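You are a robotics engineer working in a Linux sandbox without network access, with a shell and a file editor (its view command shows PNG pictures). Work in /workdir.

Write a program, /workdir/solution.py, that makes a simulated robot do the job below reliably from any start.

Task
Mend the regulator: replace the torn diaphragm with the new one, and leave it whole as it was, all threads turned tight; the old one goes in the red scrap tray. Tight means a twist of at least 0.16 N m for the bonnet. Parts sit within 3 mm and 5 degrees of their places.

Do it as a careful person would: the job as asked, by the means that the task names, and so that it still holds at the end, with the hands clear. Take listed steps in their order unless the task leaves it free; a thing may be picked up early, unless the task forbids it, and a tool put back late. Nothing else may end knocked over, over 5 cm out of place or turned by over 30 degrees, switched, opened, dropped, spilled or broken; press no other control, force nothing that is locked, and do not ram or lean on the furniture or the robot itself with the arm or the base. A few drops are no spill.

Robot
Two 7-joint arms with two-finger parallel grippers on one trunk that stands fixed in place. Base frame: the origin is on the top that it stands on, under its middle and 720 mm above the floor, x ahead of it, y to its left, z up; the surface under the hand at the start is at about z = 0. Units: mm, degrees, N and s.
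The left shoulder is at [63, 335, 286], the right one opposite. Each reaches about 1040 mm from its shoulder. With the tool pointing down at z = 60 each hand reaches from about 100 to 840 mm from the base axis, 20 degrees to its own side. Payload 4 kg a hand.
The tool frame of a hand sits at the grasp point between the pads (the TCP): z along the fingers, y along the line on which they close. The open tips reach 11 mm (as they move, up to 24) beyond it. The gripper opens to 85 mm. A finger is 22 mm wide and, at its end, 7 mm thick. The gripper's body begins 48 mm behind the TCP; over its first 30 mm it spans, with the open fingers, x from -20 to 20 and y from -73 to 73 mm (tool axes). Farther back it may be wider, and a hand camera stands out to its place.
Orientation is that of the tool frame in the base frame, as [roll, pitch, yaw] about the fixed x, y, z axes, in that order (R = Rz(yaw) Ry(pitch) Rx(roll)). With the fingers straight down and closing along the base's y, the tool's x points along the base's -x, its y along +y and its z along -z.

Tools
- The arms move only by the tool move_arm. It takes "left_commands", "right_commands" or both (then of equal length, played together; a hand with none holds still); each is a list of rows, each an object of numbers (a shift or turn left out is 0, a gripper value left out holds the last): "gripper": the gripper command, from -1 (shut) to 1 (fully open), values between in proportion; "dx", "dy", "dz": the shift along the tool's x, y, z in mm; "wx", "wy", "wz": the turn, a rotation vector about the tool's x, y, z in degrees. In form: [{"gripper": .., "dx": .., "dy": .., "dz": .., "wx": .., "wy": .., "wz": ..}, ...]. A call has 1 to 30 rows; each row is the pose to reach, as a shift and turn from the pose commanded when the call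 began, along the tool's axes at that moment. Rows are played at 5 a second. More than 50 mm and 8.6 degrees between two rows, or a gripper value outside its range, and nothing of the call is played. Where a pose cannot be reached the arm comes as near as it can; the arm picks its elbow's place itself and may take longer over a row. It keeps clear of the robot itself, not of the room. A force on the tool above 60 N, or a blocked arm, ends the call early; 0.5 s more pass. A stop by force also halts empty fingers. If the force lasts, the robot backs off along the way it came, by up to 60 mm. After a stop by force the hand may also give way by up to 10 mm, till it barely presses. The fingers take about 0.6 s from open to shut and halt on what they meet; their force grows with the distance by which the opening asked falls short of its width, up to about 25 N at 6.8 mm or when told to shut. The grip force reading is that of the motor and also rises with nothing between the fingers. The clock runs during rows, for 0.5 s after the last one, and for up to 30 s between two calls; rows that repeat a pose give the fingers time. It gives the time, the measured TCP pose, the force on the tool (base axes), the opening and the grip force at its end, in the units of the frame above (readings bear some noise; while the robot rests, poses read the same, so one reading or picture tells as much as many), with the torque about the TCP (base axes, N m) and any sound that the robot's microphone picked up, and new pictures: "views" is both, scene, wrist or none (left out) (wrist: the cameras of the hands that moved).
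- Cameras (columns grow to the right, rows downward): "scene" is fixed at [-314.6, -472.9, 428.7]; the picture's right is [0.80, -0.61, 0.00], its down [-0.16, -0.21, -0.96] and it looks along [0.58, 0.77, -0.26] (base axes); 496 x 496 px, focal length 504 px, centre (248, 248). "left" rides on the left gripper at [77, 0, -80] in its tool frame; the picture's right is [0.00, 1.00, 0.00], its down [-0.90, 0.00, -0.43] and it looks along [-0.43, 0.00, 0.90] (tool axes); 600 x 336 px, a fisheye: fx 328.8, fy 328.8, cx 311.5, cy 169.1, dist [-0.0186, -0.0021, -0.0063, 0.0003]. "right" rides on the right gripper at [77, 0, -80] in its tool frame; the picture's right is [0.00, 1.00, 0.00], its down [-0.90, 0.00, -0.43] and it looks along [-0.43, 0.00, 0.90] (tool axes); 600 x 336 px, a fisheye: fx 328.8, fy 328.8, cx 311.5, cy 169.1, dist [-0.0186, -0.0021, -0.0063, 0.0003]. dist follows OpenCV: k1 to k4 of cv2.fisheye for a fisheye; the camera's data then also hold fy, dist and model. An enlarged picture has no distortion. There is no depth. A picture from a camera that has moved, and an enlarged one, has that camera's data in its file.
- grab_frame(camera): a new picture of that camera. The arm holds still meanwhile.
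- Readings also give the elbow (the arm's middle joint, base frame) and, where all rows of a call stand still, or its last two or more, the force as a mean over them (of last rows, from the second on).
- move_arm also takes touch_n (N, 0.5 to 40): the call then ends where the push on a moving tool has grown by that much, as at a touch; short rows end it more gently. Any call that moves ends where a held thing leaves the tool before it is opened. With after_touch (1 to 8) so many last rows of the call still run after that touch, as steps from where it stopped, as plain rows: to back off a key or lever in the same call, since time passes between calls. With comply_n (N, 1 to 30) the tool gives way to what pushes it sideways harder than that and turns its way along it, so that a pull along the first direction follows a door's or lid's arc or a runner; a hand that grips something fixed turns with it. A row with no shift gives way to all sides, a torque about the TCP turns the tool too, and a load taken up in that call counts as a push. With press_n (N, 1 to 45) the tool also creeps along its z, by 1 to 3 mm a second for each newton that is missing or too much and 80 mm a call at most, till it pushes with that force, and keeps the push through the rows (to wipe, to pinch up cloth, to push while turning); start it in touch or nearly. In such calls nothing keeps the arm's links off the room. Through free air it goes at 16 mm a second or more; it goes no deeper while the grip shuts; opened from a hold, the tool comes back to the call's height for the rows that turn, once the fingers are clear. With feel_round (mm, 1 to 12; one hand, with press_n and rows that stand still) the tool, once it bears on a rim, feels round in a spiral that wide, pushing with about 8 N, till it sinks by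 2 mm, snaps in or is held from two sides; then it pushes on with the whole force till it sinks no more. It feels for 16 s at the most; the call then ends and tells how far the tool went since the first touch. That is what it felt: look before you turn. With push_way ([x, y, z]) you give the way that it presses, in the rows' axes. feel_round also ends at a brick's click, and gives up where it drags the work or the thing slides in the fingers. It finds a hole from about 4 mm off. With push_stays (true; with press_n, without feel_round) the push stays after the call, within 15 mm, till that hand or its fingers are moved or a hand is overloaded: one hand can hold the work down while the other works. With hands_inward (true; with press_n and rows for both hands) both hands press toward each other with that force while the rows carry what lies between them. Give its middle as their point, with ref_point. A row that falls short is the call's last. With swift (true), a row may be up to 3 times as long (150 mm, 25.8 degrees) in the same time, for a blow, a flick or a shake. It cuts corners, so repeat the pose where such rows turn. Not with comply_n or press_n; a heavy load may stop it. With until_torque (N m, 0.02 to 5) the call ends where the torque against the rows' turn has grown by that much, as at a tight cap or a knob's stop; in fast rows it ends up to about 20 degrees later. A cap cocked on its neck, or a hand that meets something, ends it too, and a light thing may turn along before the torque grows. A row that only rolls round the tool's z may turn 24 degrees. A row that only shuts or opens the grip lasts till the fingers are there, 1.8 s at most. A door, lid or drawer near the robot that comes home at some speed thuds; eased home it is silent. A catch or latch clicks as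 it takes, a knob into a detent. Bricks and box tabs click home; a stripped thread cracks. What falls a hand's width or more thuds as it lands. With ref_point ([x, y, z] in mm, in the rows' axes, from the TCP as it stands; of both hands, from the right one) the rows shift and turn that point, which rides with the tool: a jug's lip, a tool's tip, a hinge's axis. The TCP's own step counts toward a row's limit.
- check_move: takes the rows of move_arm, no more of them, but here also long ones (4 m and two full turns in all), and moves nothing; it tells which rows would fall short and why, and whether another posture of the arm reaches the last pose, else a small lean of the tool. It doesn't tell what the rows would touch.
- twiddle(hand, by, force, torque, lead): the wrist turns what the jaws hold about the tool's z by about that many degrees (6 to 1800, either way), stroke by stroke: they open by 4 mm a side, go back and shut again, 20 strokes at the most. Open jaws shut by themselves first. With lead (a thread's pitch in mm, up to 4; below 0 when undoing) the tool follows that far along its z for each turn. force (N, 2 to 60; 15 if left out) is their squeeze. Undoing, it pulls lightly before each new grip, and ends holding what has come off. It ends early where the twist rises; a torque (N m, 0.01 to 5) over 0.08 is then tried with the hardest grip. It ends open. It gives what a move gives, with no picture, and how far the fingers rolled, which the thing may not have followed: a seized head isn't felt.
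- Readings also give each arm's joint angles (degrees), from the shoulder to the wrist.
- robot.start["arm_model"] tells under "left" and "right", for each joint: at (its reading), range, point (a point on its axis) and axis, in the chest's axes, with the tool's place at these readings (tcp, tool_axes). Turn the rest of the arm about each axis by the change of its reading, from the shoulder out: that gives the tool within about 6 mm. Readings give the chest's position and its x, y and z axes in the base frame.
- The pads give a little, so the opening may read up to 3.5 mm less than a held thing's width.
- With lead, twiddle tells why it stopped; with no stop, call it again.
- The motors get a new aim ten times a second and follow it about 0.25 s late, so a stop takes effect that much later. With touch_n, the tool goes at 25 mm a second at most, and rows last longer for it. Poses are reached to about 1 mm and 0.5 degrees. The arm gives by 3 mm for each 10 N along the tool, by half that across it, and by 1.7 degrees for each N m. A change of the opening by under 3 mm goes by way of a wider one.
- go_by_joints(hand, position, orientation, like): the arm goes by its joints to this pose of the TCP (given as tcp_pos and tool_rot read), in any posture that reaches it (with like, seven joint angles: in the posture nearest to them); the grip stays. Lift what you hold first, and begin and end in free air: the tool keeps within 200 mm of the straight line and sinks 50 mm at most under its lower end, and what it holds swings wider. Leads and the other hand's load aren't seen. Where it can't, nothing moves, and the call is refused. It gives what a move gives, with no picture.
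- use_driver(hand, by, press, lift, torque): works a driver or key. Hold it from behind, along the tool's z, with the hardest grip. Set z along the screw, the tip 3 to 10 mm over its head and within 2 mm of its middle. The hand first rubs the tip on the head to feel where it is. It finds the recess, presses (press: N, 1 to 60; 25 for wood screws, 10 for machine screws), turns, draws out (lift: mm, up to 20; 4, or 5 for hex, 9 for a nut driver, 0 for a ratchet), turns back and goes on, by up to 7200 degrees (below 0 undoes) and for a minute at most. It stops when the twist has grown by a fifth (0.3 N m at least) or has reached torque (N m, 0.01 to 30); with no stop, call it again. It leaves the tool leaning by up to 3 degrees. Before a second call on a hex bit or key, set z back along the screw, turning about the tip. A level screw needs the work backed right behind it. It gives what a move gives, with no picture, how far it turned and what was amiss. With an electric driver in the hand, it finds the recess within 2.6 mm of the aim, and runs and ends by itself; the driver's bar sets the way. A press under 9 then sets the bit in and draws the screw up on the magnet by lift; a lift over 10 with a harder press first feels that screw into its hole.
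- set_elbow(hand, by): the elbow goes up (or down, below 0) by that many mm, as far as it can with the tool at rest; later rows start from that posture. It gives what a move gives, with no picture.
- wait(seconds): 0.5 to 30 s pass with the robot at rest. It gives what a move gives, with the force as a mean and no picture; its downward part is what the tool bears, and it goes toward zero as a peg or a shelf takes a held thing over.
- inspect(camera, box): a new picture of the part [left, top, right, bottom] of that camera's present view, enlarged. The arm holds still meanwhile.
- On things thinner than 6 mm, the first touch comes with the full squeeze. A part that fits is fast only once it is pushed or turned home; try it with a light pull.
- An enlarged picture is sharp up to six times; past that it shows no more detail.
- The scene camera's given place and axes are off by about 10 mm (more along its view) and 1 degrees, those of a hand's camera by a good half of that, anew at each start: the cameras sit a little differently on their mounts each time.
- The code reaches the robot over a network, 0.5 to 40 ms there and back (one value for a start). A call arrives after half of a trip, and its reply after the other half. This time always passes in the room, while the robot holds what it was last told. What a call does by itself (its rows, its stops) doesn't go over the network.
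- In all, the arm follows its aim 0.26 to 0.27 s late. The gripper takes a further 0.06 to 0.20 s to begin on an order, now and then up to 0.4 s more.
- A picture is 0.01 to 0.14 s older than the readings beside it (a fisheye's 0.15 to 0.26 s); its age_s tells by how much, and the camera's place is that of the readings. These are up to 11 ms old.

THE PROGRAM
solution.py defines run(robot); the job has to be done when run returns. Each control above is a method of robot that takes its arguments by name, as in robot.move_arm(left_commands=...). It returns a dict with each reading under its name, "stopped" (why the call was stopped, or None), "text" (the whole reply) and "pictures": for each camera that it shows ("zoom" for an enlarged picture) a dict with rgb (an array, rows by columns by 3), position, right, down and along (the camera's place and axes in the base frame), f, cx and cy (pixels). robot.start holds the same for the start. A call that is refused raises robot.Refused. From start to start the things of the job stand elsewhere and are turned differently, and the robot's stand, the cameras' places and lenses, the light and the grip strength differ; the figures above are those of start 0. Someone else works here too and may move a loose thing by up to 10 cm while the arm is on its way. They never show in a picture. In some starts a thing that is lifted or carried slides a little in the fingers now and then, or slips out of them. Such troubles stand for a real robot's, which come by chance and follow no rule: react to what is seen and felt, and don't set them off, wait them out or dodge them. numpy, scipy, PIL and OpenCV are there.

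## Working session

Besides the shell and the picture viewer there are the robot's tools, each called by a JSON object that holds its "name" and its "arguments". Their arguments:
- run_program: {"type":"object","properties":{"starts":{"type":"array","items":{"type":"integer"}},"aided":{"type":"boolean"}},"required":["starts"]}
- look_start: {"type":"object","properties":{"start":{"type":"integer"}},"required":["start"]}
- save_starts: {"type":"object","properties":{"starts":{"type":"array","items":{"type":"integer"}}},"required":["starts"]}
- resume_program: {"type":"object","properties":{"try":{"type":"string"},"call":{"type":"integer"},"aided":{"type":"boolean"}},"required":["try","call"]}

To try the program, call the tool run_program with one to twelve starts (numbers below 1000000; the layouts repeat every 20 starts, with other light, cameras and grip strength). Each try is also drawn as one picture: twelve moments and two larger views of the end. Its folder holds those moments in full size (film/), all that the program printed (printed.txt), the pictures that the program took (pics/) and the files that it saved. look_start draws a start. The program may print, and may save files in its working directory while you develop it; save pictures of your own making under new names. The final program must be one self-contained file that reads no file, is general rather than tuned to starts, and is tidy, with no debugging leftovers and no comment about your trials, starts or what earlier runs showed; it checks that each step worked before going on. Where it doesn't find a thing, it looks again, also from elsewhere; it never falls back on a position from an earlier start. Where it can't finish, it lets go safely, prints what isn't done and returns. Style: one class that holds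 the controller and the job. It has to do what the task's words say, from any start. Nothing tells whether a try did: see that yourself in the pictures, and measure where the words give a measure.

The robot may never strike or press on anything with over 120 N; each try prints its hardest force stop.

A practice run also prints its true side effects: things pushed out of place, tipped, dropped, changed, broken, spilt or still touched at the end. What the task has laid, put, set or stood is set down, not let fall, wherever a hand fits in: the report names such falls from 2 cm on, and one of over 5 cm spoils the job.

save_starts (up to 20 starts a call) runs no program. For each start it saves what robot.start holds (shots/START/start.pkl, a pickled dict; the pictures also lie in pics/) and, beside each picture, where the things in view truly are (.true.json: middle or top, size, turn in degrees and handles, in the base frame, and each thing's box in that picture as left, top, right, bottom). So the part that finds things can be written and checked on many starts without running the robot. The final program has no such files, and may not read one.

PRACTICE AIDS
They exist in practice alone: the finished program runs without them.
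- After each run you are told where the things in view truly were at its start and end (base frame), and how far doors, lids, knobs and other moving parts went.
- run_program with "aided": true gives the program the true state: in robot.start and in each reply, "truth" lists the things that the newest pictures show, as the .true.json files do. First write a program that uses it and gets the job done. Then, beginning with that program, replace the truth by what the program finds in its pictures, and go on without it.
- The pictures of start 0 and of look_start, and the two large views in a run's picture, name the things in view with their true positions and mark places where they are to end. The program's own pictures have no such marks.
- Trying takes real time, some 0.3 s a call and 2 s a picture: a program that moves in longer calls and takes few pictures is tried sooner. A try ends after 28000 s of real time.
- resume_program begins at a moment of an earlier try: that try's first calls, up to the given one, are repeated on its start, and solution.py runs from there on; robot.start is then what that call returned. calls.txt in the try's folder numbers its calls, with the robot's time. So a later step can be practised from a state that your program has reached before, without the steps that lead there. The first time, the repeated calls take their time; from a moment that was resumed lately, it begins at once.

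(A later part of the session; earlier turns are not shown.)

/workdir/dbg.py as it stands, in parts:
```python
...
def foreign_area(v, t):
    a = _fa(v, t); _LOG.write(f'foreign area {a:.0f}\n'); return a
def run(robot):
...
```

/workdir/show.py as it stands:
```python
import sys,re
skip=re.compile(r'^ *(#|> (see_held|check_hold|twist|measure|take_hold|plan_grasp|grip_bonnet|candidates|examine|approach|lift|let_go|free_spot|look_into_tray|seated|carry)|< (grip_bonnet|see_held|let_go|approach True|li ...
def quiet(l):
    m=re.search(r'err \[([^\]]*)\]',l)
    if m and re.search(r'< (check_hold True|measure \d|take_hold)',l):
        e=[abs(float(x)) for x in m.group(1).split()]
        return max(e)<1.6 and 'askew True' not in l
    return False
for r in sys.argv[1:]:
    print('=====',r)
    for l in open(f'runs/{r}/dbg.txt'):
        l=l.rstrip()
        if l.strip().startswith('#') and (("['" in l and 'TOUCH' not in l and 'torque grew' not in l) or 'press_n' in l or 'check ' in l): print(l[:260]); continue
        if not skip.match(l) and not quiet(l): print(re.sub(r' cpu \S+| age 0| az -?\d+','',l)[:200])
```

View /workdir/t.png

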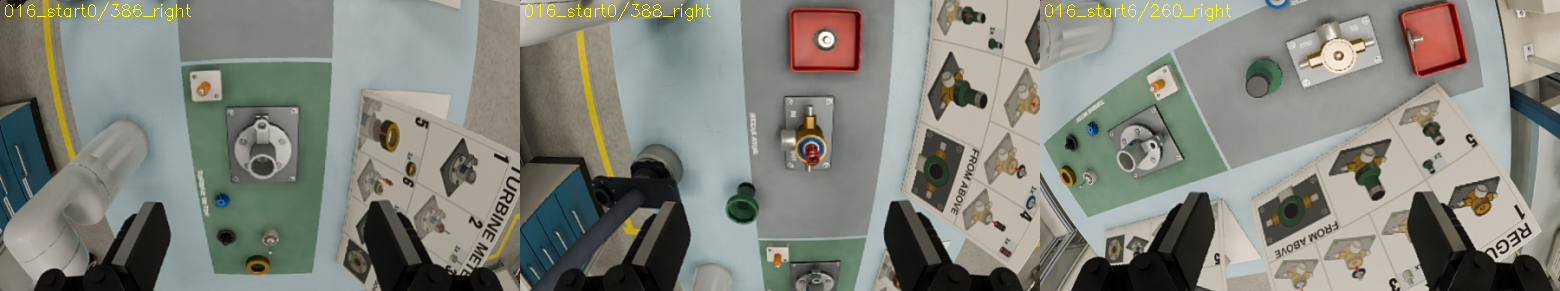

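{"name": "run_program", "arguments": {"starts": [0,3,4,5,6,8,10,12], "aided": true}}

```text
start 0: the program ran to its end; ended at 645 s after 473 calls; force stops 0; side effects: none; picture: runs/017_start0/film.png
truly, at the start (base frame, mm): diaphragm middle [77.0, 70.0, 11.0], turned -137.0 degrees; bonnet middle [295.0, 65.0, 88.0], turned -90.0 degrees; red scrap tray top [320.0, 230.0, 4.0], turned -90.0 degrees; dust cap middle [595.0, 600.0, 355.0], turned 0.0 degrees; gas meter middle [660.0, 585.0, 220.0], turned 0.0 degrees; dust cap middle [725.0, 600.0, 355.0], turned 0.0 degrees; regulator leaflet middle [593.0, 140.0, 133.0], turned -92.0 degrees; pulse sensor middle [230.0, -230.0, 28.0], turned -90.0 degrees; scrap tray middle [320.0, 230.0, 12.0], turned -90.0 degrees
truly, at the end (base frame, mm): diaphragm middle [295.0, 65.0, 69.0], turned -105.0 degrees; bonnet middle [295.0, 65.0, 88.0], turned 42.0 degrees; torn diaphragm middle [321.0, 233.0, 15.0], turned -79.0 degrees; red scrap tray top [320.0, 230.0, 4.0], turned -90.0 degrees; scrap tray middle [320.0, 230.0, 12.0], turned -90.0 degrees; dust cap middle [595.0, 600.0, 355.0], turned 0.0 degrees; regulator leaflet middle [593.0, 140.0, 133.0], turned -92.0 degrees; pulse sensor middle [230.0, -230.0, 28.0], turned -90.0 degrees
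DROP torn diaphragm 0 f1.00 tilt -7 -> ([321.0, 233.0, 15.0], 0)
DROP bonnet 1 f0.89 tilt 4 -> ([132.0, -34.0, 24.0], 102)
The bonnet was tightened with 0.30 N m.
The regulator is mended.
calls 473 pics 84 clock 645.0

start 3: the program ran to its end; ended at 630 s after 460 calls; force stops 0; side effects: none; picture: runs/017_start3/film.png
truly, at the start (base frame, mm): diaphragm middle [224.0, 46.0, 11.0], turned -174.0 degrees; bonnet middle [295.0, 115.0, 88.0], turned -90.0 degrees; red scrap tray top [320.0, 280.0, 4.0], turned -90.0 degrees; dust cap middle [595.0, 650.0, 355.0], turned 0.0 degrees; gas meter middle [660.0, 635.0, 220.0], turned 0.0 degrees; regulator leaflet middle [540.0, 197.0, 133.0], turned -94.0 degrees; dust cap middle [725.0, 650.0, 355.0], turned 0.0 degrees; scrap tray middle [320.0, 280.0, 12.0], turned -90.0 degrees; pulse sensor middle [230.0, -180.0, 28.0], turned -90.0 degrees; yellow hose plug middle [144.0, 482.0, 8.0], turned -90.0 degrees
truly, at the end (base frame, mm): diaphragm middle [295.0, 114.0, 69.0], turned -176.0 degrees; bonnet middle [295.0, 115.0, 88.0], turned 35.0 degrees; torn diaphragm middle [321.0, 281.0, 15.0], turned -85.0 degrees; red scrap tray top [320.0, 280.0, 4.0], turned -90.0 degrees; regulator leaflet middle [540.0, 197.0, 133.0], turned -94.0 degrees; scrap tray middle [320.0, 280.0, 12.0], turned -90.0 degrees; dust cap middle [595.0, 650.0, 355.0], turned 0.0 degrees; pulse sensor middle [230.0, -180.0, 28.0], turned -90.0 degrees
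DROP spring 0 f0.22 tilt 4 -> ([228.0, 151.0, 10.0], 90)
DROP spring 1 f0.00 tilt 3 -> ([178.0, 106.0, 10.0], 90)
The bonnet was tightened with 0.27 N m.
The regulator is mended.
calls 460 pics 77 clock 630.3

start 4: the program ran to its end; ended at 532 s after 373 calls; force stops 0; side effects: none; picture: runs/017_start4/film.png
truly, at the start (base frame, mm): diaphragm middle [87.0, -29.0, 11.0], turned 158.0 degrees; bonnet middle [245.0, 165.0, 88.0], turned -90.0 degrees; red scrap tray top [270.0, 330.0, 4.0], turned -90.0 degrees; dust cap middle [545.0, 700.0, 355.0], turned 0.0 degrees; regulator leaflet middle [538.0, 181.0, 133.0], turned -90.0 degrees; gas meter middle [610.0, 685.0, 220.0], turned 0.0 degrees; dust cap middle [675.0, 700.0, 355.0], turned 0.0 degrees; pulse sensor middle [180.0, -130.0, 28.0], turned -90.0 degrees; scrap tray middle [270.0, 330.0, 12.0], turned -90.0 degrees
truly, at the end (base frame, mm): diaphragm middle [245.0, 164.0, 69.0], turned -108.0 degrees; range spring middle [247.0, 164.0, 83.0], turned 118.0 degrees; bonnet middle [16.0, 80.0, 24.0], turned -101.0 degrees; torn diaphragm middle [270.0, 331.0, 15.0], turned -57.0 degrees; red scrap tray top [270.0, 330.0, 4.0], turned -90.0 degrees; pulse sensor middle [180.0, -130.0, 28.0], turned -90.0 degrees
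DROP spring 1 f0.00 tilt 1 -> ([322.0, 61.0, 10.0], 90)
DROP bonnet 1 f0.48 tilt -6 -> ([16.0, 80.0, 24.0], 102)
Stopped: the bonnet is out of reach. Not done: fit the new diaphragm, the spring and the bonnet; tighten the bonnet.
calls 373 pics 76 clock 531.8

start 5: the program ran to its end; ended at 723 s after 528 calls; force stops 0; side effects: none; picture: runs/017_start5/film.png
truly, at the start (base frame, mm): diaphragm middle [160.0, -12.0, 11.0], turned -180.0 degrees; bonnet middle [295.0, 65.0, 88.0], turned -90.0 degrees; red scrap tray top [320.0, 230.0, 4.0], turned -90.0 degrees; regulator leaflet middle [553.0, 111.0, 133.0], turned -74.0 degrees; dust cap middle [595.0, 600.0, 355.0], turned 0.0 degrees; scrap tray middle [320.0, 230.0, 12.0], turned -90.0 degrees; gas meter middle [660.0, 585.0, 220.0], turned 0.0 degrees; pulse sensor middle [230.0, -230.0, 28.0], turned -90.0 degrees; yellow hose plug middle [144.0, 432.0, 8.0], turned -90.0 degrees
truly, at the end (base frame, mm): diaphragm middle [295.0, 65.0, 69.0], turned -158.0 degrees; bonnet middle [295.0, 65.0, 88.0], turned 54.0 degrees; torn diaphragm middle [322.0, 231.0, 15.0], turned -55.0 degrees; red scrap tray top [320.0, 230.0, 4.0], turned -90.0 degrees; regulator leaflet middle [553.0, 111.0, 133.0], turned -74.0 degrees; scrap tray middle [320.0, 230.0, 12.0], turned -90.0 degrees; dust cap middle [595.0, 600.0, 355.0], turned 0.0 degrees; pulse sensor middle [230.0, -230.0, 28.0], turned -90.0 degrees
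DROP new diaphragm 0 f0.00 tilt 12 -> ([159.0, -15.0, 11.0], 0)
DROP spring 1 f0.55 tilt -1 -> ([223.0, 121.0, 10.0], 90)
The bonnet was tightened with 0.31 N m.
The regulator is mended.
calls 528 pics 96 clock 723.3

start 6: the program ran to its end; ended at 670 s after 470 calls; force stops 0; side effects: none; picture: runs/017_start6/film.png
truly, at the start (base frame, mm): diaphragm middle [181.0, 10.0, 11.0], turned 87.0 degrees; bonnet middle [295.0, 65.0, 88.0], turned -90.0 degrees; red scrap tray top [320.0, 230.0, 4.0], turned -90.0 degrees; gas meter middle [660.0, 585.0, 220.0], turned 0.0 degrees; dust cap middle [725.0, 600.0, 355.0], turned 0.0 degrees; regulator leaflet middle [547.0, 43.0, 133.0], turned -74.0 degrees; scrap tray middle [320.0, 230.0, 12.0], turned -90.0 degrees; pulse sensor middle [230.0, -230.0, 28.0], turned -90.0 degrees
truly, at the end (base frame, mm): poppet middle [295.0, 65.0, 47.0], turned -90.0 degrees; diaphragm middle [416.0, 61.0, 11.0], turned -78.0 degrees; range spring middle [346.0, 110.0, 15.0], turned -28.0 degrees; bonnet middle [186.0, 117.0, 24.0], turned -146.0 degrees; torn diaphragm middle [313.0, 214.0, 15.0], turned 71.0 degrees; red scrap tray top [320.0, 230.0, 4.0], turned -90.0 degrees; scrap tray middle [320.0, 230.0, 12.0], turned -90.0 degrees; dust cap middle [595.0, 600.0, 355.0], turned 0.0 degrees; regulator leaflet middle [549.0, 43.0, 133.0], turned -75.0 degrees; yellow hose plug middle [144.0, 432.0, 8.0], turned -90.0 degrees; pulse sensor middle [230.0, -230.0, 28.0], turned -90.0 degrees; yellow hose plug middle [144.0, 488.0, 8.0], turned -90.0 degrees; yellow hose middle [43.0, 460.0, 4.0]
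DROP torn diaphragm 0 f0.74 tilt -4 -> ([313.0, 214.0, 15.0], 128)
DROP bonnet 1 f1.00 tilt 10 -> ([416.0, 97.0, 39.0], 144)
Stopped: row 1 steps farther than a row can; nothing moved. Not done: fit the new diaphragm, the spring and the bonnet; tighten the bonnet.
calls 469 pics 99 clock 669.5

start 8: the program ran to its end; ended at 420 s after 295 calls; force stops 0; side effects: none; picture: runs/017_start8/film.png
truly, at the start (base frame, mm): diaphragm middle [79.0, -19.0, 11.0], turned 89.0 degrees; bonnet middle [245.0, 115.0, 88.0], turned -90.0 degrees; red scrap tray top [270.0, 280.0, 4.0], turned -90.0 degrees; regulator leaflet middle [481.0, 189.0, 133.0], turned -82.0 degrees; gas meter middle [610.0, 635.0, 220.0], turned 0.0 degrees; scrap tray middle [270.0, 280.0, 12.0], turned -90.0 degrees; pulse sensor middle [180.0, -180.0, 28.0], turned -90.0 degrees; yellow hose plug middle [94.0, 482.0, 8.0], turned -90.0 degrees; yellow hose plug middle [94.0, 538.0, 8.0], turned -90.0 degrees; green hose plug middle [94.0, 590.0, 8.0], turned -90.0 degrees
truly, at the end (base frame, mm): diaphragm middle [79.0, -19.0, 11.0], turned 89.0 degrees; range spring middle [246.0, 115.0, 83.0], turned -84.0 degrees; bonnet middle [271.0, -120.0, 24.0], turned -2.0 degrees; torn diaphragm middle [245.0, 115.0, 69.0], turned -89.0 degrees; red scrap tray top [270.0, 280.0, 4.0], turned -90.0 degrees; pulse sensor middle [180.0, -180.0, 28.0], turned -90.0 degrees; dust cap middle [545.0, 650.0, 355.0], turned 0.0 degrees; rotor middle [185.0, -410.0, 7.0], turned -70.0 degrees; turbine meter leaflet middle [534.0, -400.0, 133.0], turned -90.0 degrees; regulator leaflet middle [485.0, 190.0, 133.0], turned -81.0 degrees
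DROP bonnet 0 f0.00 tilt -7 -> ([274.0, 28.0, 24.0], 102)
Stopped: the bonnet could not be set aside. Not done: set the bonnet aside; take the spring out; put the torn diaphragm in the scrap tray; fit the new diaphragm, the spring and the bonnet; tighten the bonnet.
calls 295 pics 61 clock 419.8

start 10: the program ran to its end; ended at 366 s after 277 calls; force stops 0; side effects: none; picture: runs/017_start10/film.png
truly, at the start (base frame, mm): diaphragm middle [360.0, 121.0, 11.0], turned 158.0 degrees; bonnet middle [295.0, 115.0, 88.0], turned -90.0 degrees; red scrap tray top [320.0, 280.0, 4.0], turned -90.0 degrees; regulator leaflet middle [573.0, 79.0, 133.0], turned -91.0 degrees; gas meter middle [660.0, 635.0, 220.0], turned 0.0 degrees; pulse sensor middle [230.0, -180.0, 28.0], turned -90.0 degrees; scrap tray middle [320.0, 280.0, 12.0], turned -90.0 degrees
truly, at the end (base frame, mm): diaphragm middle [360.0, 121.0, 11.0], turned 158.0 degrees; range spring middle [352.0, 178.0, 10.0], turned 12.0 degrees; bonnet middle [400.0, 202.0, 24.0], turned 116.0 degrees; torn diaphragm middle [340.0, 126.0, 14.0], turned -32.0 degrees; red scrap tray top [320.0, 281.0, 4.0], turned -89.0 degrees; regulator leaflet middle [573.0, 79.0, 133.0], turned -91.0 degrees; scrap tray middle [320.0, 281.0, 12.0], turned -89.0 degrees
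DROP bonnet 0 f0.00 tilt 2 -> ([400.0, 202.0, 24.0], 101)
Stopped: the bonnet could not be set aside. Not done: set the bonnet aside; take the spring out; put the torn diaphragm in the scrap tray; fit the new diaphragm, the spring and the bonnet; tighten the bonnet.
calls 277 pics 49 clock 365.9

start 12: the program ran to its end; ended at 447 s after 304 calls; force stops 0; side effects: none; picture: runs/017_start12/film.png
truly, at the start (base frame, mm): diaphragm middle [192.0, 71.0, 11.0], turned -163.0 degrees; bonnet middle [295.0, 65.0, 88.0], turned -90.0 degrees; red scrap tray top [320.0, 230.0, 4.0], turned -90.0 degrees; dust cap middle [595.0, 600.0, 355.0], turned 0.0 degrees; gas meter middle [660.0, 585.0, 220.0], turned 0.0 degrees; regulator leaflet middle [565.0, 9.0, 133.0], turned -75.0 degrees; dust cap middle [725.0, 600.0, 355.0], turned 0.0 degrees; scrap tray middle [320.0, 230.0, 12.0], turned -90.0 degrees; pulse sensor middle [230.0, -230.0, 28.0], turned -90.0 degrees
truly, at the end (base frame, mm): diaphragm middle [192.0, 71.0, 11.0], turned -163.0 degrees; range spring middle [193.0, 0.0, 10.0], turned 41.0 degrees; bonnet middle [382.0, -21.0, 37.0], turned 14.0 degrees; torn diaphragm middle [295.0, 65.0, 69.0], turned -90.0 degrees; red scrap tray top [320.0, 230.0, 4.0], turned -90.0 degrees; pulse sensor middle [230.0, -230.0, 28.0], turned -90.0 degrees; dust cap middle [595.0, 600.0, 355.0], turned 0.0 degrees; regulator leaflet middle [565.0, 9.0, 133.0], turned -75.0 degrees; scrap tray middle [320.0, 230.0, 12.0], turned -90.0 degrees
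DROP spring 0 f1.00 tilt 9 -> ([348.0, 3.0, 14.0], 80)
DROP spring 1 f0.00 tilt -1 -> ([354.0, 8.0, 13.0], 81)
Stopped: row 1 steps farther than a row can; nothing moved. Not done: take the spring out; put the torn diaphragm in the scrap tray; fit the new diaphragm, the spring and the bonnet; tighten the bonnet.
calls 303 pics 60 clock 446.6
```

```bash
cd /workdir; t(){ python3 show.py $1 | sed -n "/$2/,\$p" | grep -v -E 'candidates|left hand|check .right|< search|plan_grasp.*XX' | sed -E 's/ pose <[^>]*>//; s/^ +//' | head -$3 | cut -c1-150; }; t 017_start8 'DROP bonnet' 30; echo; t 017_start10 'DROP bonnet' 16; echo; tail -n 12 runs/017_start12/dbg.txt | cut -c1-170; grep -B12 '^> withdraw' runs/017_start6/dbg.txt | cut -c1-170;  grep -h 'foreign' runs/017*/dbg.txt | tr '\n' ' ' | sed 's/foreign area //g'
```

```text
DROP bonnet 0 f0.00 tilt -7 -> ([274.0, 28.0, 24.0], 102)
< set_down False
> search bonnet
< examine <[238.1  17.   32.7] tilt 103> TRUE mid [274.0, 28.0, 24.0] tilt 102 err [-1.6 -0.   0.5]
> pick bonnet
< plan_grasp <grasp [281.9  31.   34.3] twist -41 w32 tilt -25 True>
< plan_grasp <grasp [283.6  31.3  34.4] twist -41 w32 tilt -25 True>
< measure 1.48 TRUE mid [274.0, 28.0, 24.0] tilt 102 err [1.6 0.3 0.5]
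< take_hold None TRUE mid [273.0, 28.0, 24.0] tilt 102 err [2.3 1.1 0.5] grasp [-3.5 13.1 76.5] askew True
< pick True
< free_spot [[350.  60.] -106.23]
> set_down [350.  60.] 0 -106.23
< check_hold True TRUE mid [274.0, 27.0, 152.0] tilt 102 err [-6.7 -2.1 -1.9] grasp [-11.1  19.4  80.3] askew True
< check_hold True TRUE mid [349.0, 59.0, 179.0] tilt 12 err [  2.4   9.  -29.1] grasp [-26.9  35.6  89.1] askew True
#168 move n24 {'touch_n': 4} t259.7 [346.4, 40.4, 183.2] [-178.9, -64.6, 73.0] F[-0.2, -0.2, -1.7] T0.0 op32.9 ['right hand out of reach, approached a
< check_hold True TRUE mid [349.0, 51.0, 172.0] tilt 13 err [  3.3  11.5 -37. ] grasp [-33.8  41.4  93. ] askew True
< set_down False
< free_spot [[245.  -5.] -79.16]
> set_down [245.  -5.] 0 -79.16
< check_hold True TRUE mid [349.0, 51.0, 211.0] tilt 13 err [  4.2  13.5 -44.4] grasp [-39.7  46.3  96.7] askew True
< check_hold True TRUE mid [349.0, 52.0, 219.0] tilt 12 err [  4.1  14.9 -53.3] grasp [-46.7  51.8 101.7] askew True
< check_hold True TRUE mid [348.0, 52.0, 229.0] tilt 12 err [  4.5  14.3 -50.3] grasp [-43.8  49.8  99.5] askew True
< check_hold True TRUE mid [249.0, -21.0, 225.0] tilt 12 err [ -3.4  15.  -50.4] grasp [-44.3  50.1 100.2] askew True
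< check_hold True TRUE mid [248.0, -19.0, 115.0] tilt 12 err [ -3.4  16.  -56.5] grasp [-49.4  53.6 104.1] askew True
< measure None TRUE mid [271.0, -120.0, 24.0] tilt 102 err [-20.9  92.6  13. ]
< set_down False
> search bonnet
< examine <[262.7 -83.8  32.8] tilt 103> TRUE mid [271.0, -120.0, 24.0] tilt 102 err [-0.1  1.1  0.6]
> pick bonnet
< plan_grasp <grasp [ 273.1 -128.6   34.3] twist -121 w32 tilt -25 True>

DROP bonnet 0 f0.00 tilt 2 -> ([400.0, 202.0, 24.0], 101)
< set_down False
> search bonnet
< examine <[363.5 192.4  31.4] tilt 101> TRUE mid [400.0, 202.0, 24.0] tilt 101 err [-1.5  0.2  0.5]
> pick bonnet
< plan_grasp <grasp [403.2 203.5  35.6] twist -42 w32 tilt 0 False>
< plan_grasp <grasp [403.7 203.6  35.5] twist -42 w32 tilt 0 False>
< measure 3.94 TRUE mid [400.0, 202.0, 24.0] tilt 101 err [-3.9 -2.3  0.5]
< pick False
> pick bonnet
< plan_grasp <grasp [400.5 201.3  34.8] twist -37 w32 tilt 0 False>
< plan_grasp <grasp [404.  203.7  35.7] twist -42 w32 tilt 0 False>
< measure 5.05 TRUE mid [400.0, 202.0, 24.0] tilt 101 err [-5.1 -2.3  0.5]
< pick False
> pick bonnet
< plan_grasp <grasp [399.3 201.3  34.7] twist -38 w32 tilt 0 False>

        > check_hold 
          > see_held 
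            #299 inspect pic60
          < see_held [-0.6 19.2 61.4] pose <[267.7 -41.3 114.4] tilt 86 az -53> TRUE mid [279.0, -56.0, 115.0] tilt 90 err [ 0.6 -1.3  0.7] age 0 grasp [-0.7 19.8 61.5] a
        < check_hold True pose <[267.7 -41.3 114.4] tilt 86 az -53> TRUE mid [279.0, -56.0, 115.0] tilt 90 err [ 0.6 -1.3  0.7] age 0 grasp [-0.7 19.8 61.5] askew True cp
      < lift True cpu 0.3
      #300 move n22  t442.7 [237.1, -36.8, 135.2] [-179.8, -27.5, 57.2] F[-1.7, 0.7, 0.5] T0.0 op20.8 ['right hand out of reach, approached as far as the arm can: row 17 
> withdraw 
  #301 move n25 {'touch_n': 3} t443.9 [238.1, -35.5, 127.9] [-179.9, -27.0, 57.2] F[-0.4, 0.2, -0.4] T0.0 op20.8 ['right hand out of reach, approached as far as the arm c
  #302 move n2  t445.1 [238.1, -35.5, 127.9] [-179.9, -27.0, 57.2] F[-0.7, -0.1, -0.5] T-0.02 op40.0 
  #303 move n5  t446.6 [238.0, -34.8, 300.1] [-180.0, -27.1, 57.2] F[0.9, 0.0, 0.3] T0.02 op40.0 
< withdraw None cpu 0.0
        #463 move n3  t661.1 [189.3, 116.0, 115.2] [-179.9, 0.0, 179.8] F[0.3, 0.8, 0.0] T-0.03 op51.7 
      < let_go None cpu 0.0
      > measure bonnet
        #464 inspect pic99
      < measure 1.11 pose <[149.  117.2  33.8] tilt 104 az -1> TRUE mid [186.0, 117.0, 24.0] tilt 102 err [-1.2 -0.6  0.7] age 0 cpu 0.5
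    < set_down True cpu 2.5
    > pick bonnet
      > plan_grasp bonnet
      < plan_grasp <grasp [194.7 116.2  34.3] twist -75 w32 tilt -25 True> cpu 0.0
      > approach <grasp [194.7 116.2  34.3] twist -75 w32 tilt -25 True>
        #466 move n2  t662.6 [191.7, 116.1, 191.6] [179.9, 0.0, 179.8] F[-0.3, -0.1, -0.4] T0.02 op52.0 
        #467 move n22  t667.6 [193.3, 113.8, 190.3] [-179.9, 21.5, 23.6] F[0.2, -0.5, -0.7] T0.06 op44.1 ['right hand out of reach, approached as far as the arm can: row 
> withdraw 
0 1078 0 1086 0 1083 0 1069 0 481 
```

```bash
cd /workdir && wc -l main.py dbg.py drop.py && sed -n 1,420p main.py
```

```text
 1180 main.py
   79 dbg.py
   22 drop.py
 1281 total
"""Mend the regulator with the right hand and its camera.

The parts are solids of revolution, found by fitting their outlines to the colours in the pictures.
The camera's mount is calibrated on the bonnet. Every part is looked at before it is gripped and
while it is held, and is lowered by touch; one that has moved, slid or fallen is fetched anew.
Units: mm, degrees, N and N m, in the base frame unless said otherwise.
"""
from itertools import combinations, product
from types import SimpleNamespace as Record

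import cv2
import numpy as np
from scipy.optimize import least_squares, minimize
from scipy.spatial.transform import Rotation

# shape: frustums (z0, r0, z1, r1, colour) over the foot; area: what shows of its colour from above;
# grip: the TCP's height over the foot; width: the opening that holds it; waist: height and width
# at which it is held when it lies; seat: the foot's height in the body; entry: the height at which
# the foot first meets its guide; carry: the foot's height that clears what is in the body.
BONNET = Record(name='bonnet', colour='green', height=74, radius=29, area=2200, grip=55, width=33,
                waist=(42, 32), brim=(8, 58), seat=56, entry=62, carry=128,
                shape=[(1.4, 29.2, 14.4, 29.2, 'green'), (14.4, 29.2, 27.4, 16.1, 'green'),
                       (27.4, 16.1, 59.7, 16.1, 'green'), (59.7, 17.2, 72, 17.2, 'dark')])
SPRING = Record(name='spring', colour='red', height=40, radius=10.5, area=700, grip=40, width=20.5,
                waist=(22, 20.5), brim=(12, 20.5), seat=63, entry=80, carry=105, shape=[(1.1, 10.2, 37.9, 10.2, 'red')])
NEW, TORN = (Record(name=name, colour=colour, height=22, radius=20, area=750, grip=32.5, width=12,
                    waist=(1.5, 40), brim=(1.5, 40), seat=58, entry=62, carry=95,
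                    shape=[(0.3, 19.85, 2.75, 19.85, colour), (2.75, 12.8, 4.8, 12.8, core), (4.8, 6, 20.5, 6, core)])
             for name, colour, core in (('new diaphragm', 'blue', 'steel'), ('torn diaphragm', 'drab', 'any')))
TRAY = Record(name='scrap tray', colour='red', height=24, radius=70, area=12000,
              shape=[(0, 85, 1, 85, 'any'), (2, 55, 22, 55, 'red')])

TIGHT_FOOT = 51                 # the bonnet's foot when it is screwed home
PITCH = 1.55
TIGHT, TIGHT_AIM = 0.16, 0.27   # the twist that is asked for, and the one that is put on
SKIRT_GRIP = 29                 # the TCP's height over the bonnet's foot for a grip on its skirt
TRAY_FLOOR = 4
SHOULDER = np.array([62.0, -333.0, 286.0])
ARM_REACH = 723                 # from the shoulder to the wrist, with the elbow nearly straight
HAND_LENGTH = 310               # from the wrist to the TCP
TRUNK_RADIUS = 60
TRAVEL = 190                    # the empty hand passes over the regulator at this height
LOOKOUTS = [((170, 130, 380), 0), ((170, -110, 380), 0), ((370, -100, 380), -180), ((370, 150, 380), -180),
            ((260, 190, 380), -90), ((220, -20, 380), -130), ((330, -200, 380), -90), ((300, 20, 380), -20)]
CALIBRATION_POSES = [((35, 0, 290), 0), ((-5, 0, 230), 90), ((3, 25, 165), 45), ((21, 0, 165), 0),
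                     ((20, -35, 230), -45), ((3, 0, 165), -90)]
CELL = 5
GROUND = np.stack(np.meshgrid(np.arange(-150, 651, CELL), np.arange(-500, 551, CELL), [0.0], indexing='ij'), -1)[:, :, 0]
UP = np.array([0.0, 0.0, 1.0])
CIRCLE = np.array([(np.cos(a), np.sin(a)) for a in np.linspace(0, 2 * np.pi, 40, endpoint=False)])
ATTEMPTS = 10
HOVER = 42                      # the TCP's height over a part's top from which it is looked at
PLAY = 19                       # the fingers open by this much more than a part's width
CARRY_STEP = 16
MAX_TWIST = 125
TWISTS = [0, -30, 30, -60, 60, -90, 90, -110, 110]
LEFT_PARK = np.array([260.0, 560.0, 480.0])
norm = np.linalg.norm


# ---------------------------------------------------------------- geometry

def wrap(angle):
    return (angle + 180) % 360 - 180


def leaning(tilt, azimuth):
    tilt, azimuth = np.radians([tilt, azimuth])
    return np.array([np.sin(tilt) * np.cos(azimuth), np.sin(tilt) * np.sin(azimuth), np.cos(tilt)])


def tilt_of(axis):
    return np.degrees(np.arccos(np.clip(axis[2], -1, 1)))


def azimuth_of(vector):
    return np.degrees(np.arctan2(vector[1], vector[0]))


def easy_yaw(point):
    """The hand's yaw at which the wrist is untwisted; the camera is then on the far side."""
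    return azimuth_of(np.asarray(point[:2]) - SHOULDER[:2]) - 180


def tool_axes(yaw, tilt=0.0):
    """Fingers down; a positive tilt raises the camera's side."""
    return Rotation.from_euler('ZY', [yaw, 180 + tilt], degrees=True).as_matrix()


def overhead(xy, height, yaw=0.0, tilt=0.0):
    """The point at the given height over xy, or as high over it as the TCP gets."""
    hand = HAND_LENGTH * tool_axes(yaw, tilt)[:, 2]
    far = norm(xy[:2] - hand[:2] - SHOULDER[:2])
    ceiling = SHOULDER[2] + hand[2] + np.sqrt(max(ARM_REACH ** 2 - far ** 2, 0))
    return np.array([xy[0], xy[1], min(height, max(ceiling, 140))])


def across(axis):
    """Two unit vectors square to the axis and to each other."""
    x, y, z = axis
    first = np.array([z, 0, -x] if abs(y) < 0.8 else [y, -x, 0]) / np.hypot(x, z if abs(y) < 0.8 else y)
    return np.array([first, first @ [[0, z, -y], [-z, 0, x], [y, -x, 0]]])


def placed(foot, axis=UP):
    return Record(foot=np.array(foot, float), axis=np.array(axis, float))


def middle(part, pose):
    return pose.foot + pose.axis * part.height / 2


def lowest(part, pose):
    slant = norm(pose.axis[:2])
    ends = [(0, part.radius)] + [(z, r) for _, _, z, r, _ in part.shape]
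    return pose.foot[2] + min(z * pose.axis[2] - r * slant for z, r in ends)


def tip_reach(opening):
    return 24 - 13 * (opening / 85) ** 2


def row(shift=(0, 0, 0), turn=(0, 0, 0), gap=None):
    values = dict(zip(('dx', 'dy', 'dz', 'wx', 'wy', 'wz'), map(float, [*shift, *turn])))
    if gap is not None:
        values['gripper'] = float(np.clip(gap / 42.5 - 1, -1, 1))
    return values


# ---------------------------------------------------------------- pictures

def project(view, points):
    local = (np.asarray(points, float) - view.position) @ view.axes.T
    if view.dist is None:
        return view.centre + view.f * local[..., :2] / np.maximum(local[..., 2:], 1)
    side = norm(local[..., :2], axis=-1, keepdims=True) + 1e-9
    angle = np.minimum(np.arctan2(side, local[..., 2:]), 1.3)
    return view.centre + view.f * local[..., :2] / side * angle * np.polyval([*view.dist[::-1], 1], angle ** 2)


def fisheye_ray(view, pixel):
    offset = (pixel - view.centre) / view.f
    angle = bent = norm(offset) + 1e-9
    for _ in range(4):
        angle = bent / np.polyval([*view.dist[::-1], 1], angle ** 2)
    return np.r_[offset / bent * np.sin(angle), np.cos(angle)] @ view.axes


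def fill_hull(image, view, points, value):
    corners = np.round(np.clip(project(view, points), -3000, 3000) * 16).astype(np.int32)
    cv2.fillConvexPoly(image, cv2.convexHull(corners), value, cv2.LINE_8, 4)


def disc(radius):
    size = 2 * max(1, int(round(radius))) + 1
    return cv2.getStructuringElement(cv2.MORPH_ELLIPSE, (size, size))


def cut_out(view, point, radius):
    """The enlarged part of a wide view round a point, or None where the point isn't in it."""
    pixel, scale = project(view, point), view.f / norm(point - view.position)
    if (pixel < 3).any() or (pixel > np.array(view.free.shape[::-1]) - 4).any():
        return None
    zoom = 60 / (radius * scale)
    matrix = np.c_[zoom * np.eye(2), 60 - zoom * pixel]
    log = cv2.warpAffine(view.log, matrix, (121, 121), borderMode=cv2.BORDER_REPLICATE)
    free = cv2.warpAffine(view.free, matrix, (121, 121), flags=cv2.INTER_NEAREST)
    return Record(**{**vars(view), 'f': view.f * zoom, 'centre': matrix @ [*view.centre, 1], 'scale': scale * zoom,
                     'log': log, 'free': free, 'maps': {}})


def strength(view, colour):
    """Above 0 where a pixel has the colour; 1 and more is certain."""
    red, green, blue = cv2.split(view.log)
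    if colour == 'green':
        tint = np.minimum(green - red, 2 * (green - blue))
        return (tint - np.clip(np.percentile(tint, 40) + 0.07, 0.18, 0.35)) / 0.08
    if colour == 'blue':
        return (np.minimum(blue - red, 3 * (blue - green)) - 0.42) / 0.2
    if colour == 'dark':
        return (-0.8 - green) / 0.3
    if colour == 'red':
        tint, gaps = (red - green - 0.6 * abs(green - blue) - 0.35) / 0.2, 3.0
    else:
        tint = np.min([(red - blue - 0.09) / 0.05, (0.42 - red + blue) / 0.08, (red - green) / 0.03,
                       (-0.1 - green) / 0.1], axis=0)
        gaps = 1.2
    return cv2.morphologyEx(tint, cv2.MORPH_CLOSE, disc(gaps * view.scale))


def evidence(view, colour):
    if colour not in view.maps:
        view.maps[colour] = np.clip(strength(view, colour), -1, 1) * view.free
    return view.maps[colour]


def outline(view, part, pose):
    """For each of the part's colours, the pixels where the part would show it."""
    ring = CIRCLE @ across(pose.axis)
    level = (view.position - pose.foot) @ pose.axis
    half_pixel = 0.5 / view.scale
    colours = sorted({piece[4] for piece in part.shape})
    image = np.zeros(view.free.shape, np.uint8)
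    for z0, r0, z1, r1, colour in sorted(part.shape, key=lambda piece: -abs(piece[0] + piece[2] - 2 * level)):
        points = np.r_[z0 * pose.axis + (r0 - half_pixel) * ring, z1 * pose.axis + (r1 - half_pixel) * ring]
        fill_hull(image, view, pose.foot + points, colours.index(colour) + 1)
    return {colour: cv2.compare(image, index + 1, cv2.CMP_EQ) for index, colour in enumerate(colours)}


def overlap(views, part, pose):
    """The area of the part's outline that has the right colour, less the area that hasn't."""
    return sum((1 if colour == part.colour else 0.2) * cv2.mean(evidence(view, colour), mask)[0]
               * cv2.countNonZero(mask) / view.scale ** 2
               for view in views for colour, mask in outline(view, part, pose).items() if colour in (part.colour, 'dark'))


def likeness(view, part, pose):
    """1 where the part's colour fills its outline and ends there; 0 or less where nothing fits."""
    masks = outline(view, part, pose)
    whole, free = masks[part.colour] > 0, view.free > 0
    inside = whole & free
    allowed = masks[part.colour] | masks.get('any', 0)
    border = (cv2.dilate(allowed, disc(4 * view.scale)) > allowed) & free
    if inside.sum() < max(0.2 * whole.sum(), 20) or not border.any():
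        return 0.0
    present = evidence(view, part.colour) > 0
    return float(present[inside].mean() - present[border].mean())


def rating(views, part, pose):
    """The likeness in the two best views; in others the part may be hidden."""
    return np.mean(sorted(likeness(view, part, pose) for view in views)[-2:])


def fit(views, part, pose_at, steps, rounds=2):
    """The values for which pose_at(values) suits the views best, sought from zero."""
    values, steps = np.zeros(len(steps)), np.array(steps, float)
    for _ in range(rounds):
        options = {'initial_simplex': np.vstack([values, values + np.diag(steps)]), 'xatol': 0.05,
                   'fatol': np.inf, 'maxfev': 50 * len(steps)}
        values = minimize(lambda v: -overlap(views, part, pose_at(v)), values, method='Nelder-Mead', options=options).x
        steps = steps * 0.3
    return values


def fit_place(views, part, pose, free_height=False):
    def pose_at(values):
        return placed(pose.foot + [values[0], values[1], values[2] if free_height else 0], pose.axis)
    return pose_at(fit(views, part, pose_at, [4] * (2 + free_height)))


def fit_pose(views, part, centre, axis, free_height=True, rounds=2):
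    sideways = across(axis)

    def pose_at(values):
        turned = axis + np.radians(values[2:4]) @ sideways
        turned = turned / norm(turned)
        return placed(centre + [values[0], values[1], values[4] if free_height else 0] - turned * part.height / 2, turned)
    return pose_at(fit(views, part, pose_at, [4, 4, 12, 12] + [4] * free_height, rounds))


def patches(view, part):
    """The rays to patches of the part's colour and of about its size."""
    tint, rays = strength(view, part.colour) * view.free, []
    for level in (0, 2) if part is BONNET else (0,):
        _, _, stats, centres = cv2.connectedComponentsWithStats((tint > level).astype(np.uint8))
        for area, pixel in zip(stats[1:, cv2.CC_STAT_AREA], centres[1:]):
            ray = fisheye_ray(view, pixel)
            if ray[2] < -0.4 and 0.15 < area * (view.position[2] / ray[2] / view.f) ** 2 / part.area < 3:
                rays.append(ray)
    return rays


def crossings(views, part, miss):
    """The points where two views' rays to such patches pass within the given distance."""
    seen, points = [(view.position, patches(view, part)) for view in views], []
    for (origin, rays), (other, other_rays) in combinations(seen, 2):
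        for ray, other_ray in product(rays, other_rays):
            if ray @ other_ray < 0.98:
                far, other_far = np.linalg.lstsq(np.c_[ray, -other_ray], other - origin, rcond=None)[0]
                ends = np.array([origin + far * ray, other + other_far * other_ray])
                if norm(ends[0] - ends[1]) < miss and all(norm(ends.mean(0) - p) > 0.6 * part.radius + 6 for p in points):
                    points.append(ends.mean(0))
    return points


def foreign_area(view, tray):
    """The area within the tray's walls that is neither red nor blue."""
    red = (evidence(view, 'red') > 0) & (outline(view, TRAY, tray)['any'] | outline(view, TRAY, tray)['red'] > 0)
    inside = np.zeros_like(view.free)
    cv2.fillConvexPoly(inside, cv2.convexHull(cv2.findNonZero(red.astype(np.uint8))), 1)
    inside = cv2.erode(inside, disc(4 * view.scale)) > 0
    return np.sum(inside & (evidence(view, 'red') < -0.5) & (evidence(view, 'blue') < 0)) / view.scale ** 2


def clutter_map(views):
    """For each cell of the table, from 0 (bare) to 1 (something stands there, or it wasn't seen)."""
    total, count = np.zeros((2, *GROUND.shape[:2]))
    for view in views:
        red, green, blue = cv2.split(view.log)
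        rough = cv2.morphologyEx(green, cv2.MORPH_GRADIENT, disc(1)) > 0.45
        thing = rough | (red - blue > 0.07) | (blue - red > 0.5) | (green < -0.9)
        value = np.maximum(thing, 0.4 * (green - np.maximum(red, blue) > 0.12)).astype(np.float32)
        pixels = project(view, GROUND).astype(np.float32)
        seen = cv2.remap(view.free, pixels, None, cv2.INTER_NEAREST)
        total += seen * cv2.remap(value, pixels, None, cv2.INTER_LINEAR)
        count += seen
    clutter = np.where(count > 0, total / np.maximum(count, 1), 1)
    clutter[norm(GROUND, axis=-1) < TRUNK_RADIUS] = 1
    return clutter


def crowding(clutter, point, yaw, tilt, gap):
    """The cost of a pose of the hand: what stands under its low parts, the trunk's nearness, the wrist's twist."""
    hand = [(x, side * y, z) for side in (-1, 1)
            for x, y, z in [(-8, gap / 2 + 6, 15), (8, gap / 2 + 6, 15), (0, gap / 2 + 14, 0), (0, gap / 2 + 26, -20),
                            (0, 70, -50), (-35, 20, -90), (50, 20, -70), (95, 20, -80)]]
    wrist = [(45 * x, 45 * y, z) for x, y in CIRCLE[::10] for z in (-140, -210, -280, -350)]
    points = point + np.array(hand + wrist) @ tool_axes(yaw, tilt).T
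    cells = np.clip(np.round((points[:, :2] - GROUND[0, 0, :2]) / CELL).astype(int), 0, np.array(clutter.shape) - 1)
    weights = np.interp(points[:, 2], [30, 80, 280], [2, 0.7, 0])
    near_trunk = np.maximum(0, 115 - norm(points[:len(hand), :2], axis=1)).sum() / 15
    return weights @ clutter[cells[:, 0], cells[:, 1]] + near_trunk + (abs(wrap(yaw - easy_yaw(point))) / 50) ** 1.5


def grip_on(part, pose, yaw, tilt, level, width, right_it=True, cost=0):
    """The grasp with the pads at the given level over the part's foot, the tips clear of the ground."""
    axes, contact = tool_axes(yaw, tilt), pose.foot + level * pose.axis
    floor = lowest(part, pose) + 3 + 11 * abs(axes[2, 0]) - tip_reach(width) * axes[2, 2]
    point = contact - axes[:, 2] * max(12, (contact[2] - floor) / axes[2, 2])
    top = middle(part, pose)[2] + part.height / 2 * abs(pose.axis[2]) + part.radius * norm(pose.axis[:2])
    lying = tilt_of(pose.axis) > 50
    return Record(pose=pose, point=point, yaw=easy_yaw(point) + wrap(yaw - easy_yaw(point)), tilt=tilt, width=width,
                  gap=width + (12 if lying else PLAY), slack=6 if lying else 3.5, hover=top + HOVER,
                  right_it=right_it, cost=cost)


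def ways_to_grip(part, pose):
    """Grasps from which the part can be stood up and, at a cost, ones that can only lay it elsewhere."""
    slant, easy = tilt_of(pose.axis), easy_yaw(pose.foot)
    if slant < 8:
        ways = [(twist, 0) for twist in TWISTS] + [(0, 20)]
        return [grip_on(part, pose, easy + twist, tilt, part.grip - 12, part.width, cost=tilt) for twist, tilt in ways]
    if slant > 165:
        return [grip_on(part, pose, easy + twist, -25, *part.brim) for twist in TWISTS]
    place = part.brim if slant > 125 else part.waist if slant > 50 else (part.grip - 12, part.width)
    ends, grasps = [pose], []
    if part is SPRING and slant > 70:
        ends.append(placed(pose.foot + part.height * pose.axis, -pose.axis))
        grasps = [grip_on(part, pose, azimuth_of(pose.axis) + side, 0, part.height / 2, part.height, False, 8)
                  for side in (-90, 90)]
    for end in ends:
        yaw = azimuth_of(end.axis)
        grasps += [grip_on(part, end, yaw + 180, -min(slant, 25), *place),
                   grip_on(part, end, yaw + 180, 0, *place, False, 10), grip_on(part, end, yaw, 0, *place, False, 10)]
    return grasps


def difference(grasp, other):
    return (norm(grasp.point - other.point) + abs(wrap(grasp.yaw - other.yaw)) + 2 * abs(grasp.tilt - other.tilt)
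            + 5 * norm(grasp.pose.axis - other.pose.axis))


class RegulatorJob:
    def __init__(self, robot):
        self.robot = robot
        self.reading = robot.start
        self.lens = robot.start['pictures']['right']
        tcp, axes = self.tool()
        self.lens_place = (np.array(self.lens['position']) - tcp) @ axes
        self.lens_axes = np.array([self.lens[key] for key in ('right', 'down', 'along')]) @ axes
        self.mount = np.zeros(6)        # the camera's shift and turn on its mount, in its own axes
        self.grey = np.full(3, 150.0)   # the colour of the mat in this light
        self.body = None                # x and y of the regulator's axis
        self.clutter = None
        self.poses = {}                 # by name: where each thing was last seen or left
        self.lost = set()               # the names of the things that are no longer there
        self.shunned = []               # places and yaws at which the hand was blocked or saw nothing
        self.hold = None                # the part in the fingers, with its pose in the tool's frame

    # ------------------------------------------------------------ the job

    def run(self):
        steps = [('find the regulator, the tray and the new diaphragm', self.survey),
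                 ('unscrew the bonnet', self.unscrew),
                 ('set the bonnet aside', lambda: self.clear(BONNET)),
                 ('take the spring out', lambda: self.clear(SPRING)),
                 ('put the torn diaphragm in the scrap tray', self.scrap),
                 ('fit the new diaphragm, the spring and the bonnet', self.assemble),
                 ('tighten the bonnet', self.tighten)]
        for number, (_, step) in enumerate(steps):
            try:
                step()
            except (RuntimeError, self.robot.Refused) as trouble:
                print(f'Stopped: {trouble}. Not done: ' + '; '.join(name for name, _ in steps[number:]) + '.')
                break
        else:
            print('The regulator is mended.')
        self.withdraw()

    def survey(self):
        self.park_left_hand()
        shots = []
        for point, yaw in LOOKOUTS:
            shots.append(self.look_from(point, yaw))
            if len(shots) >= 4 and self.find_regulator(shots):
                break
        else:
            raise RuntimeError('the regulator was not found')
        views = [self.view(shot) for shot in shots]
        self.clutter = clutter_map(views)
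        for part, height in ((BONNET, TIGHT_FOOT), (SPRING, SPRING.seat), (TORN, TORN.seat)):
            self.poses[part.name] = placed([*self.body, height])
        for part in (TRAY, NEW):
            self.poses[part.name] = self.search(part, views)

    def clear(self, part):
        """See to it that the part stands on the table, off the regulator."""
        for _ in range(ATTEMPTS):
            if not self.hold:
```

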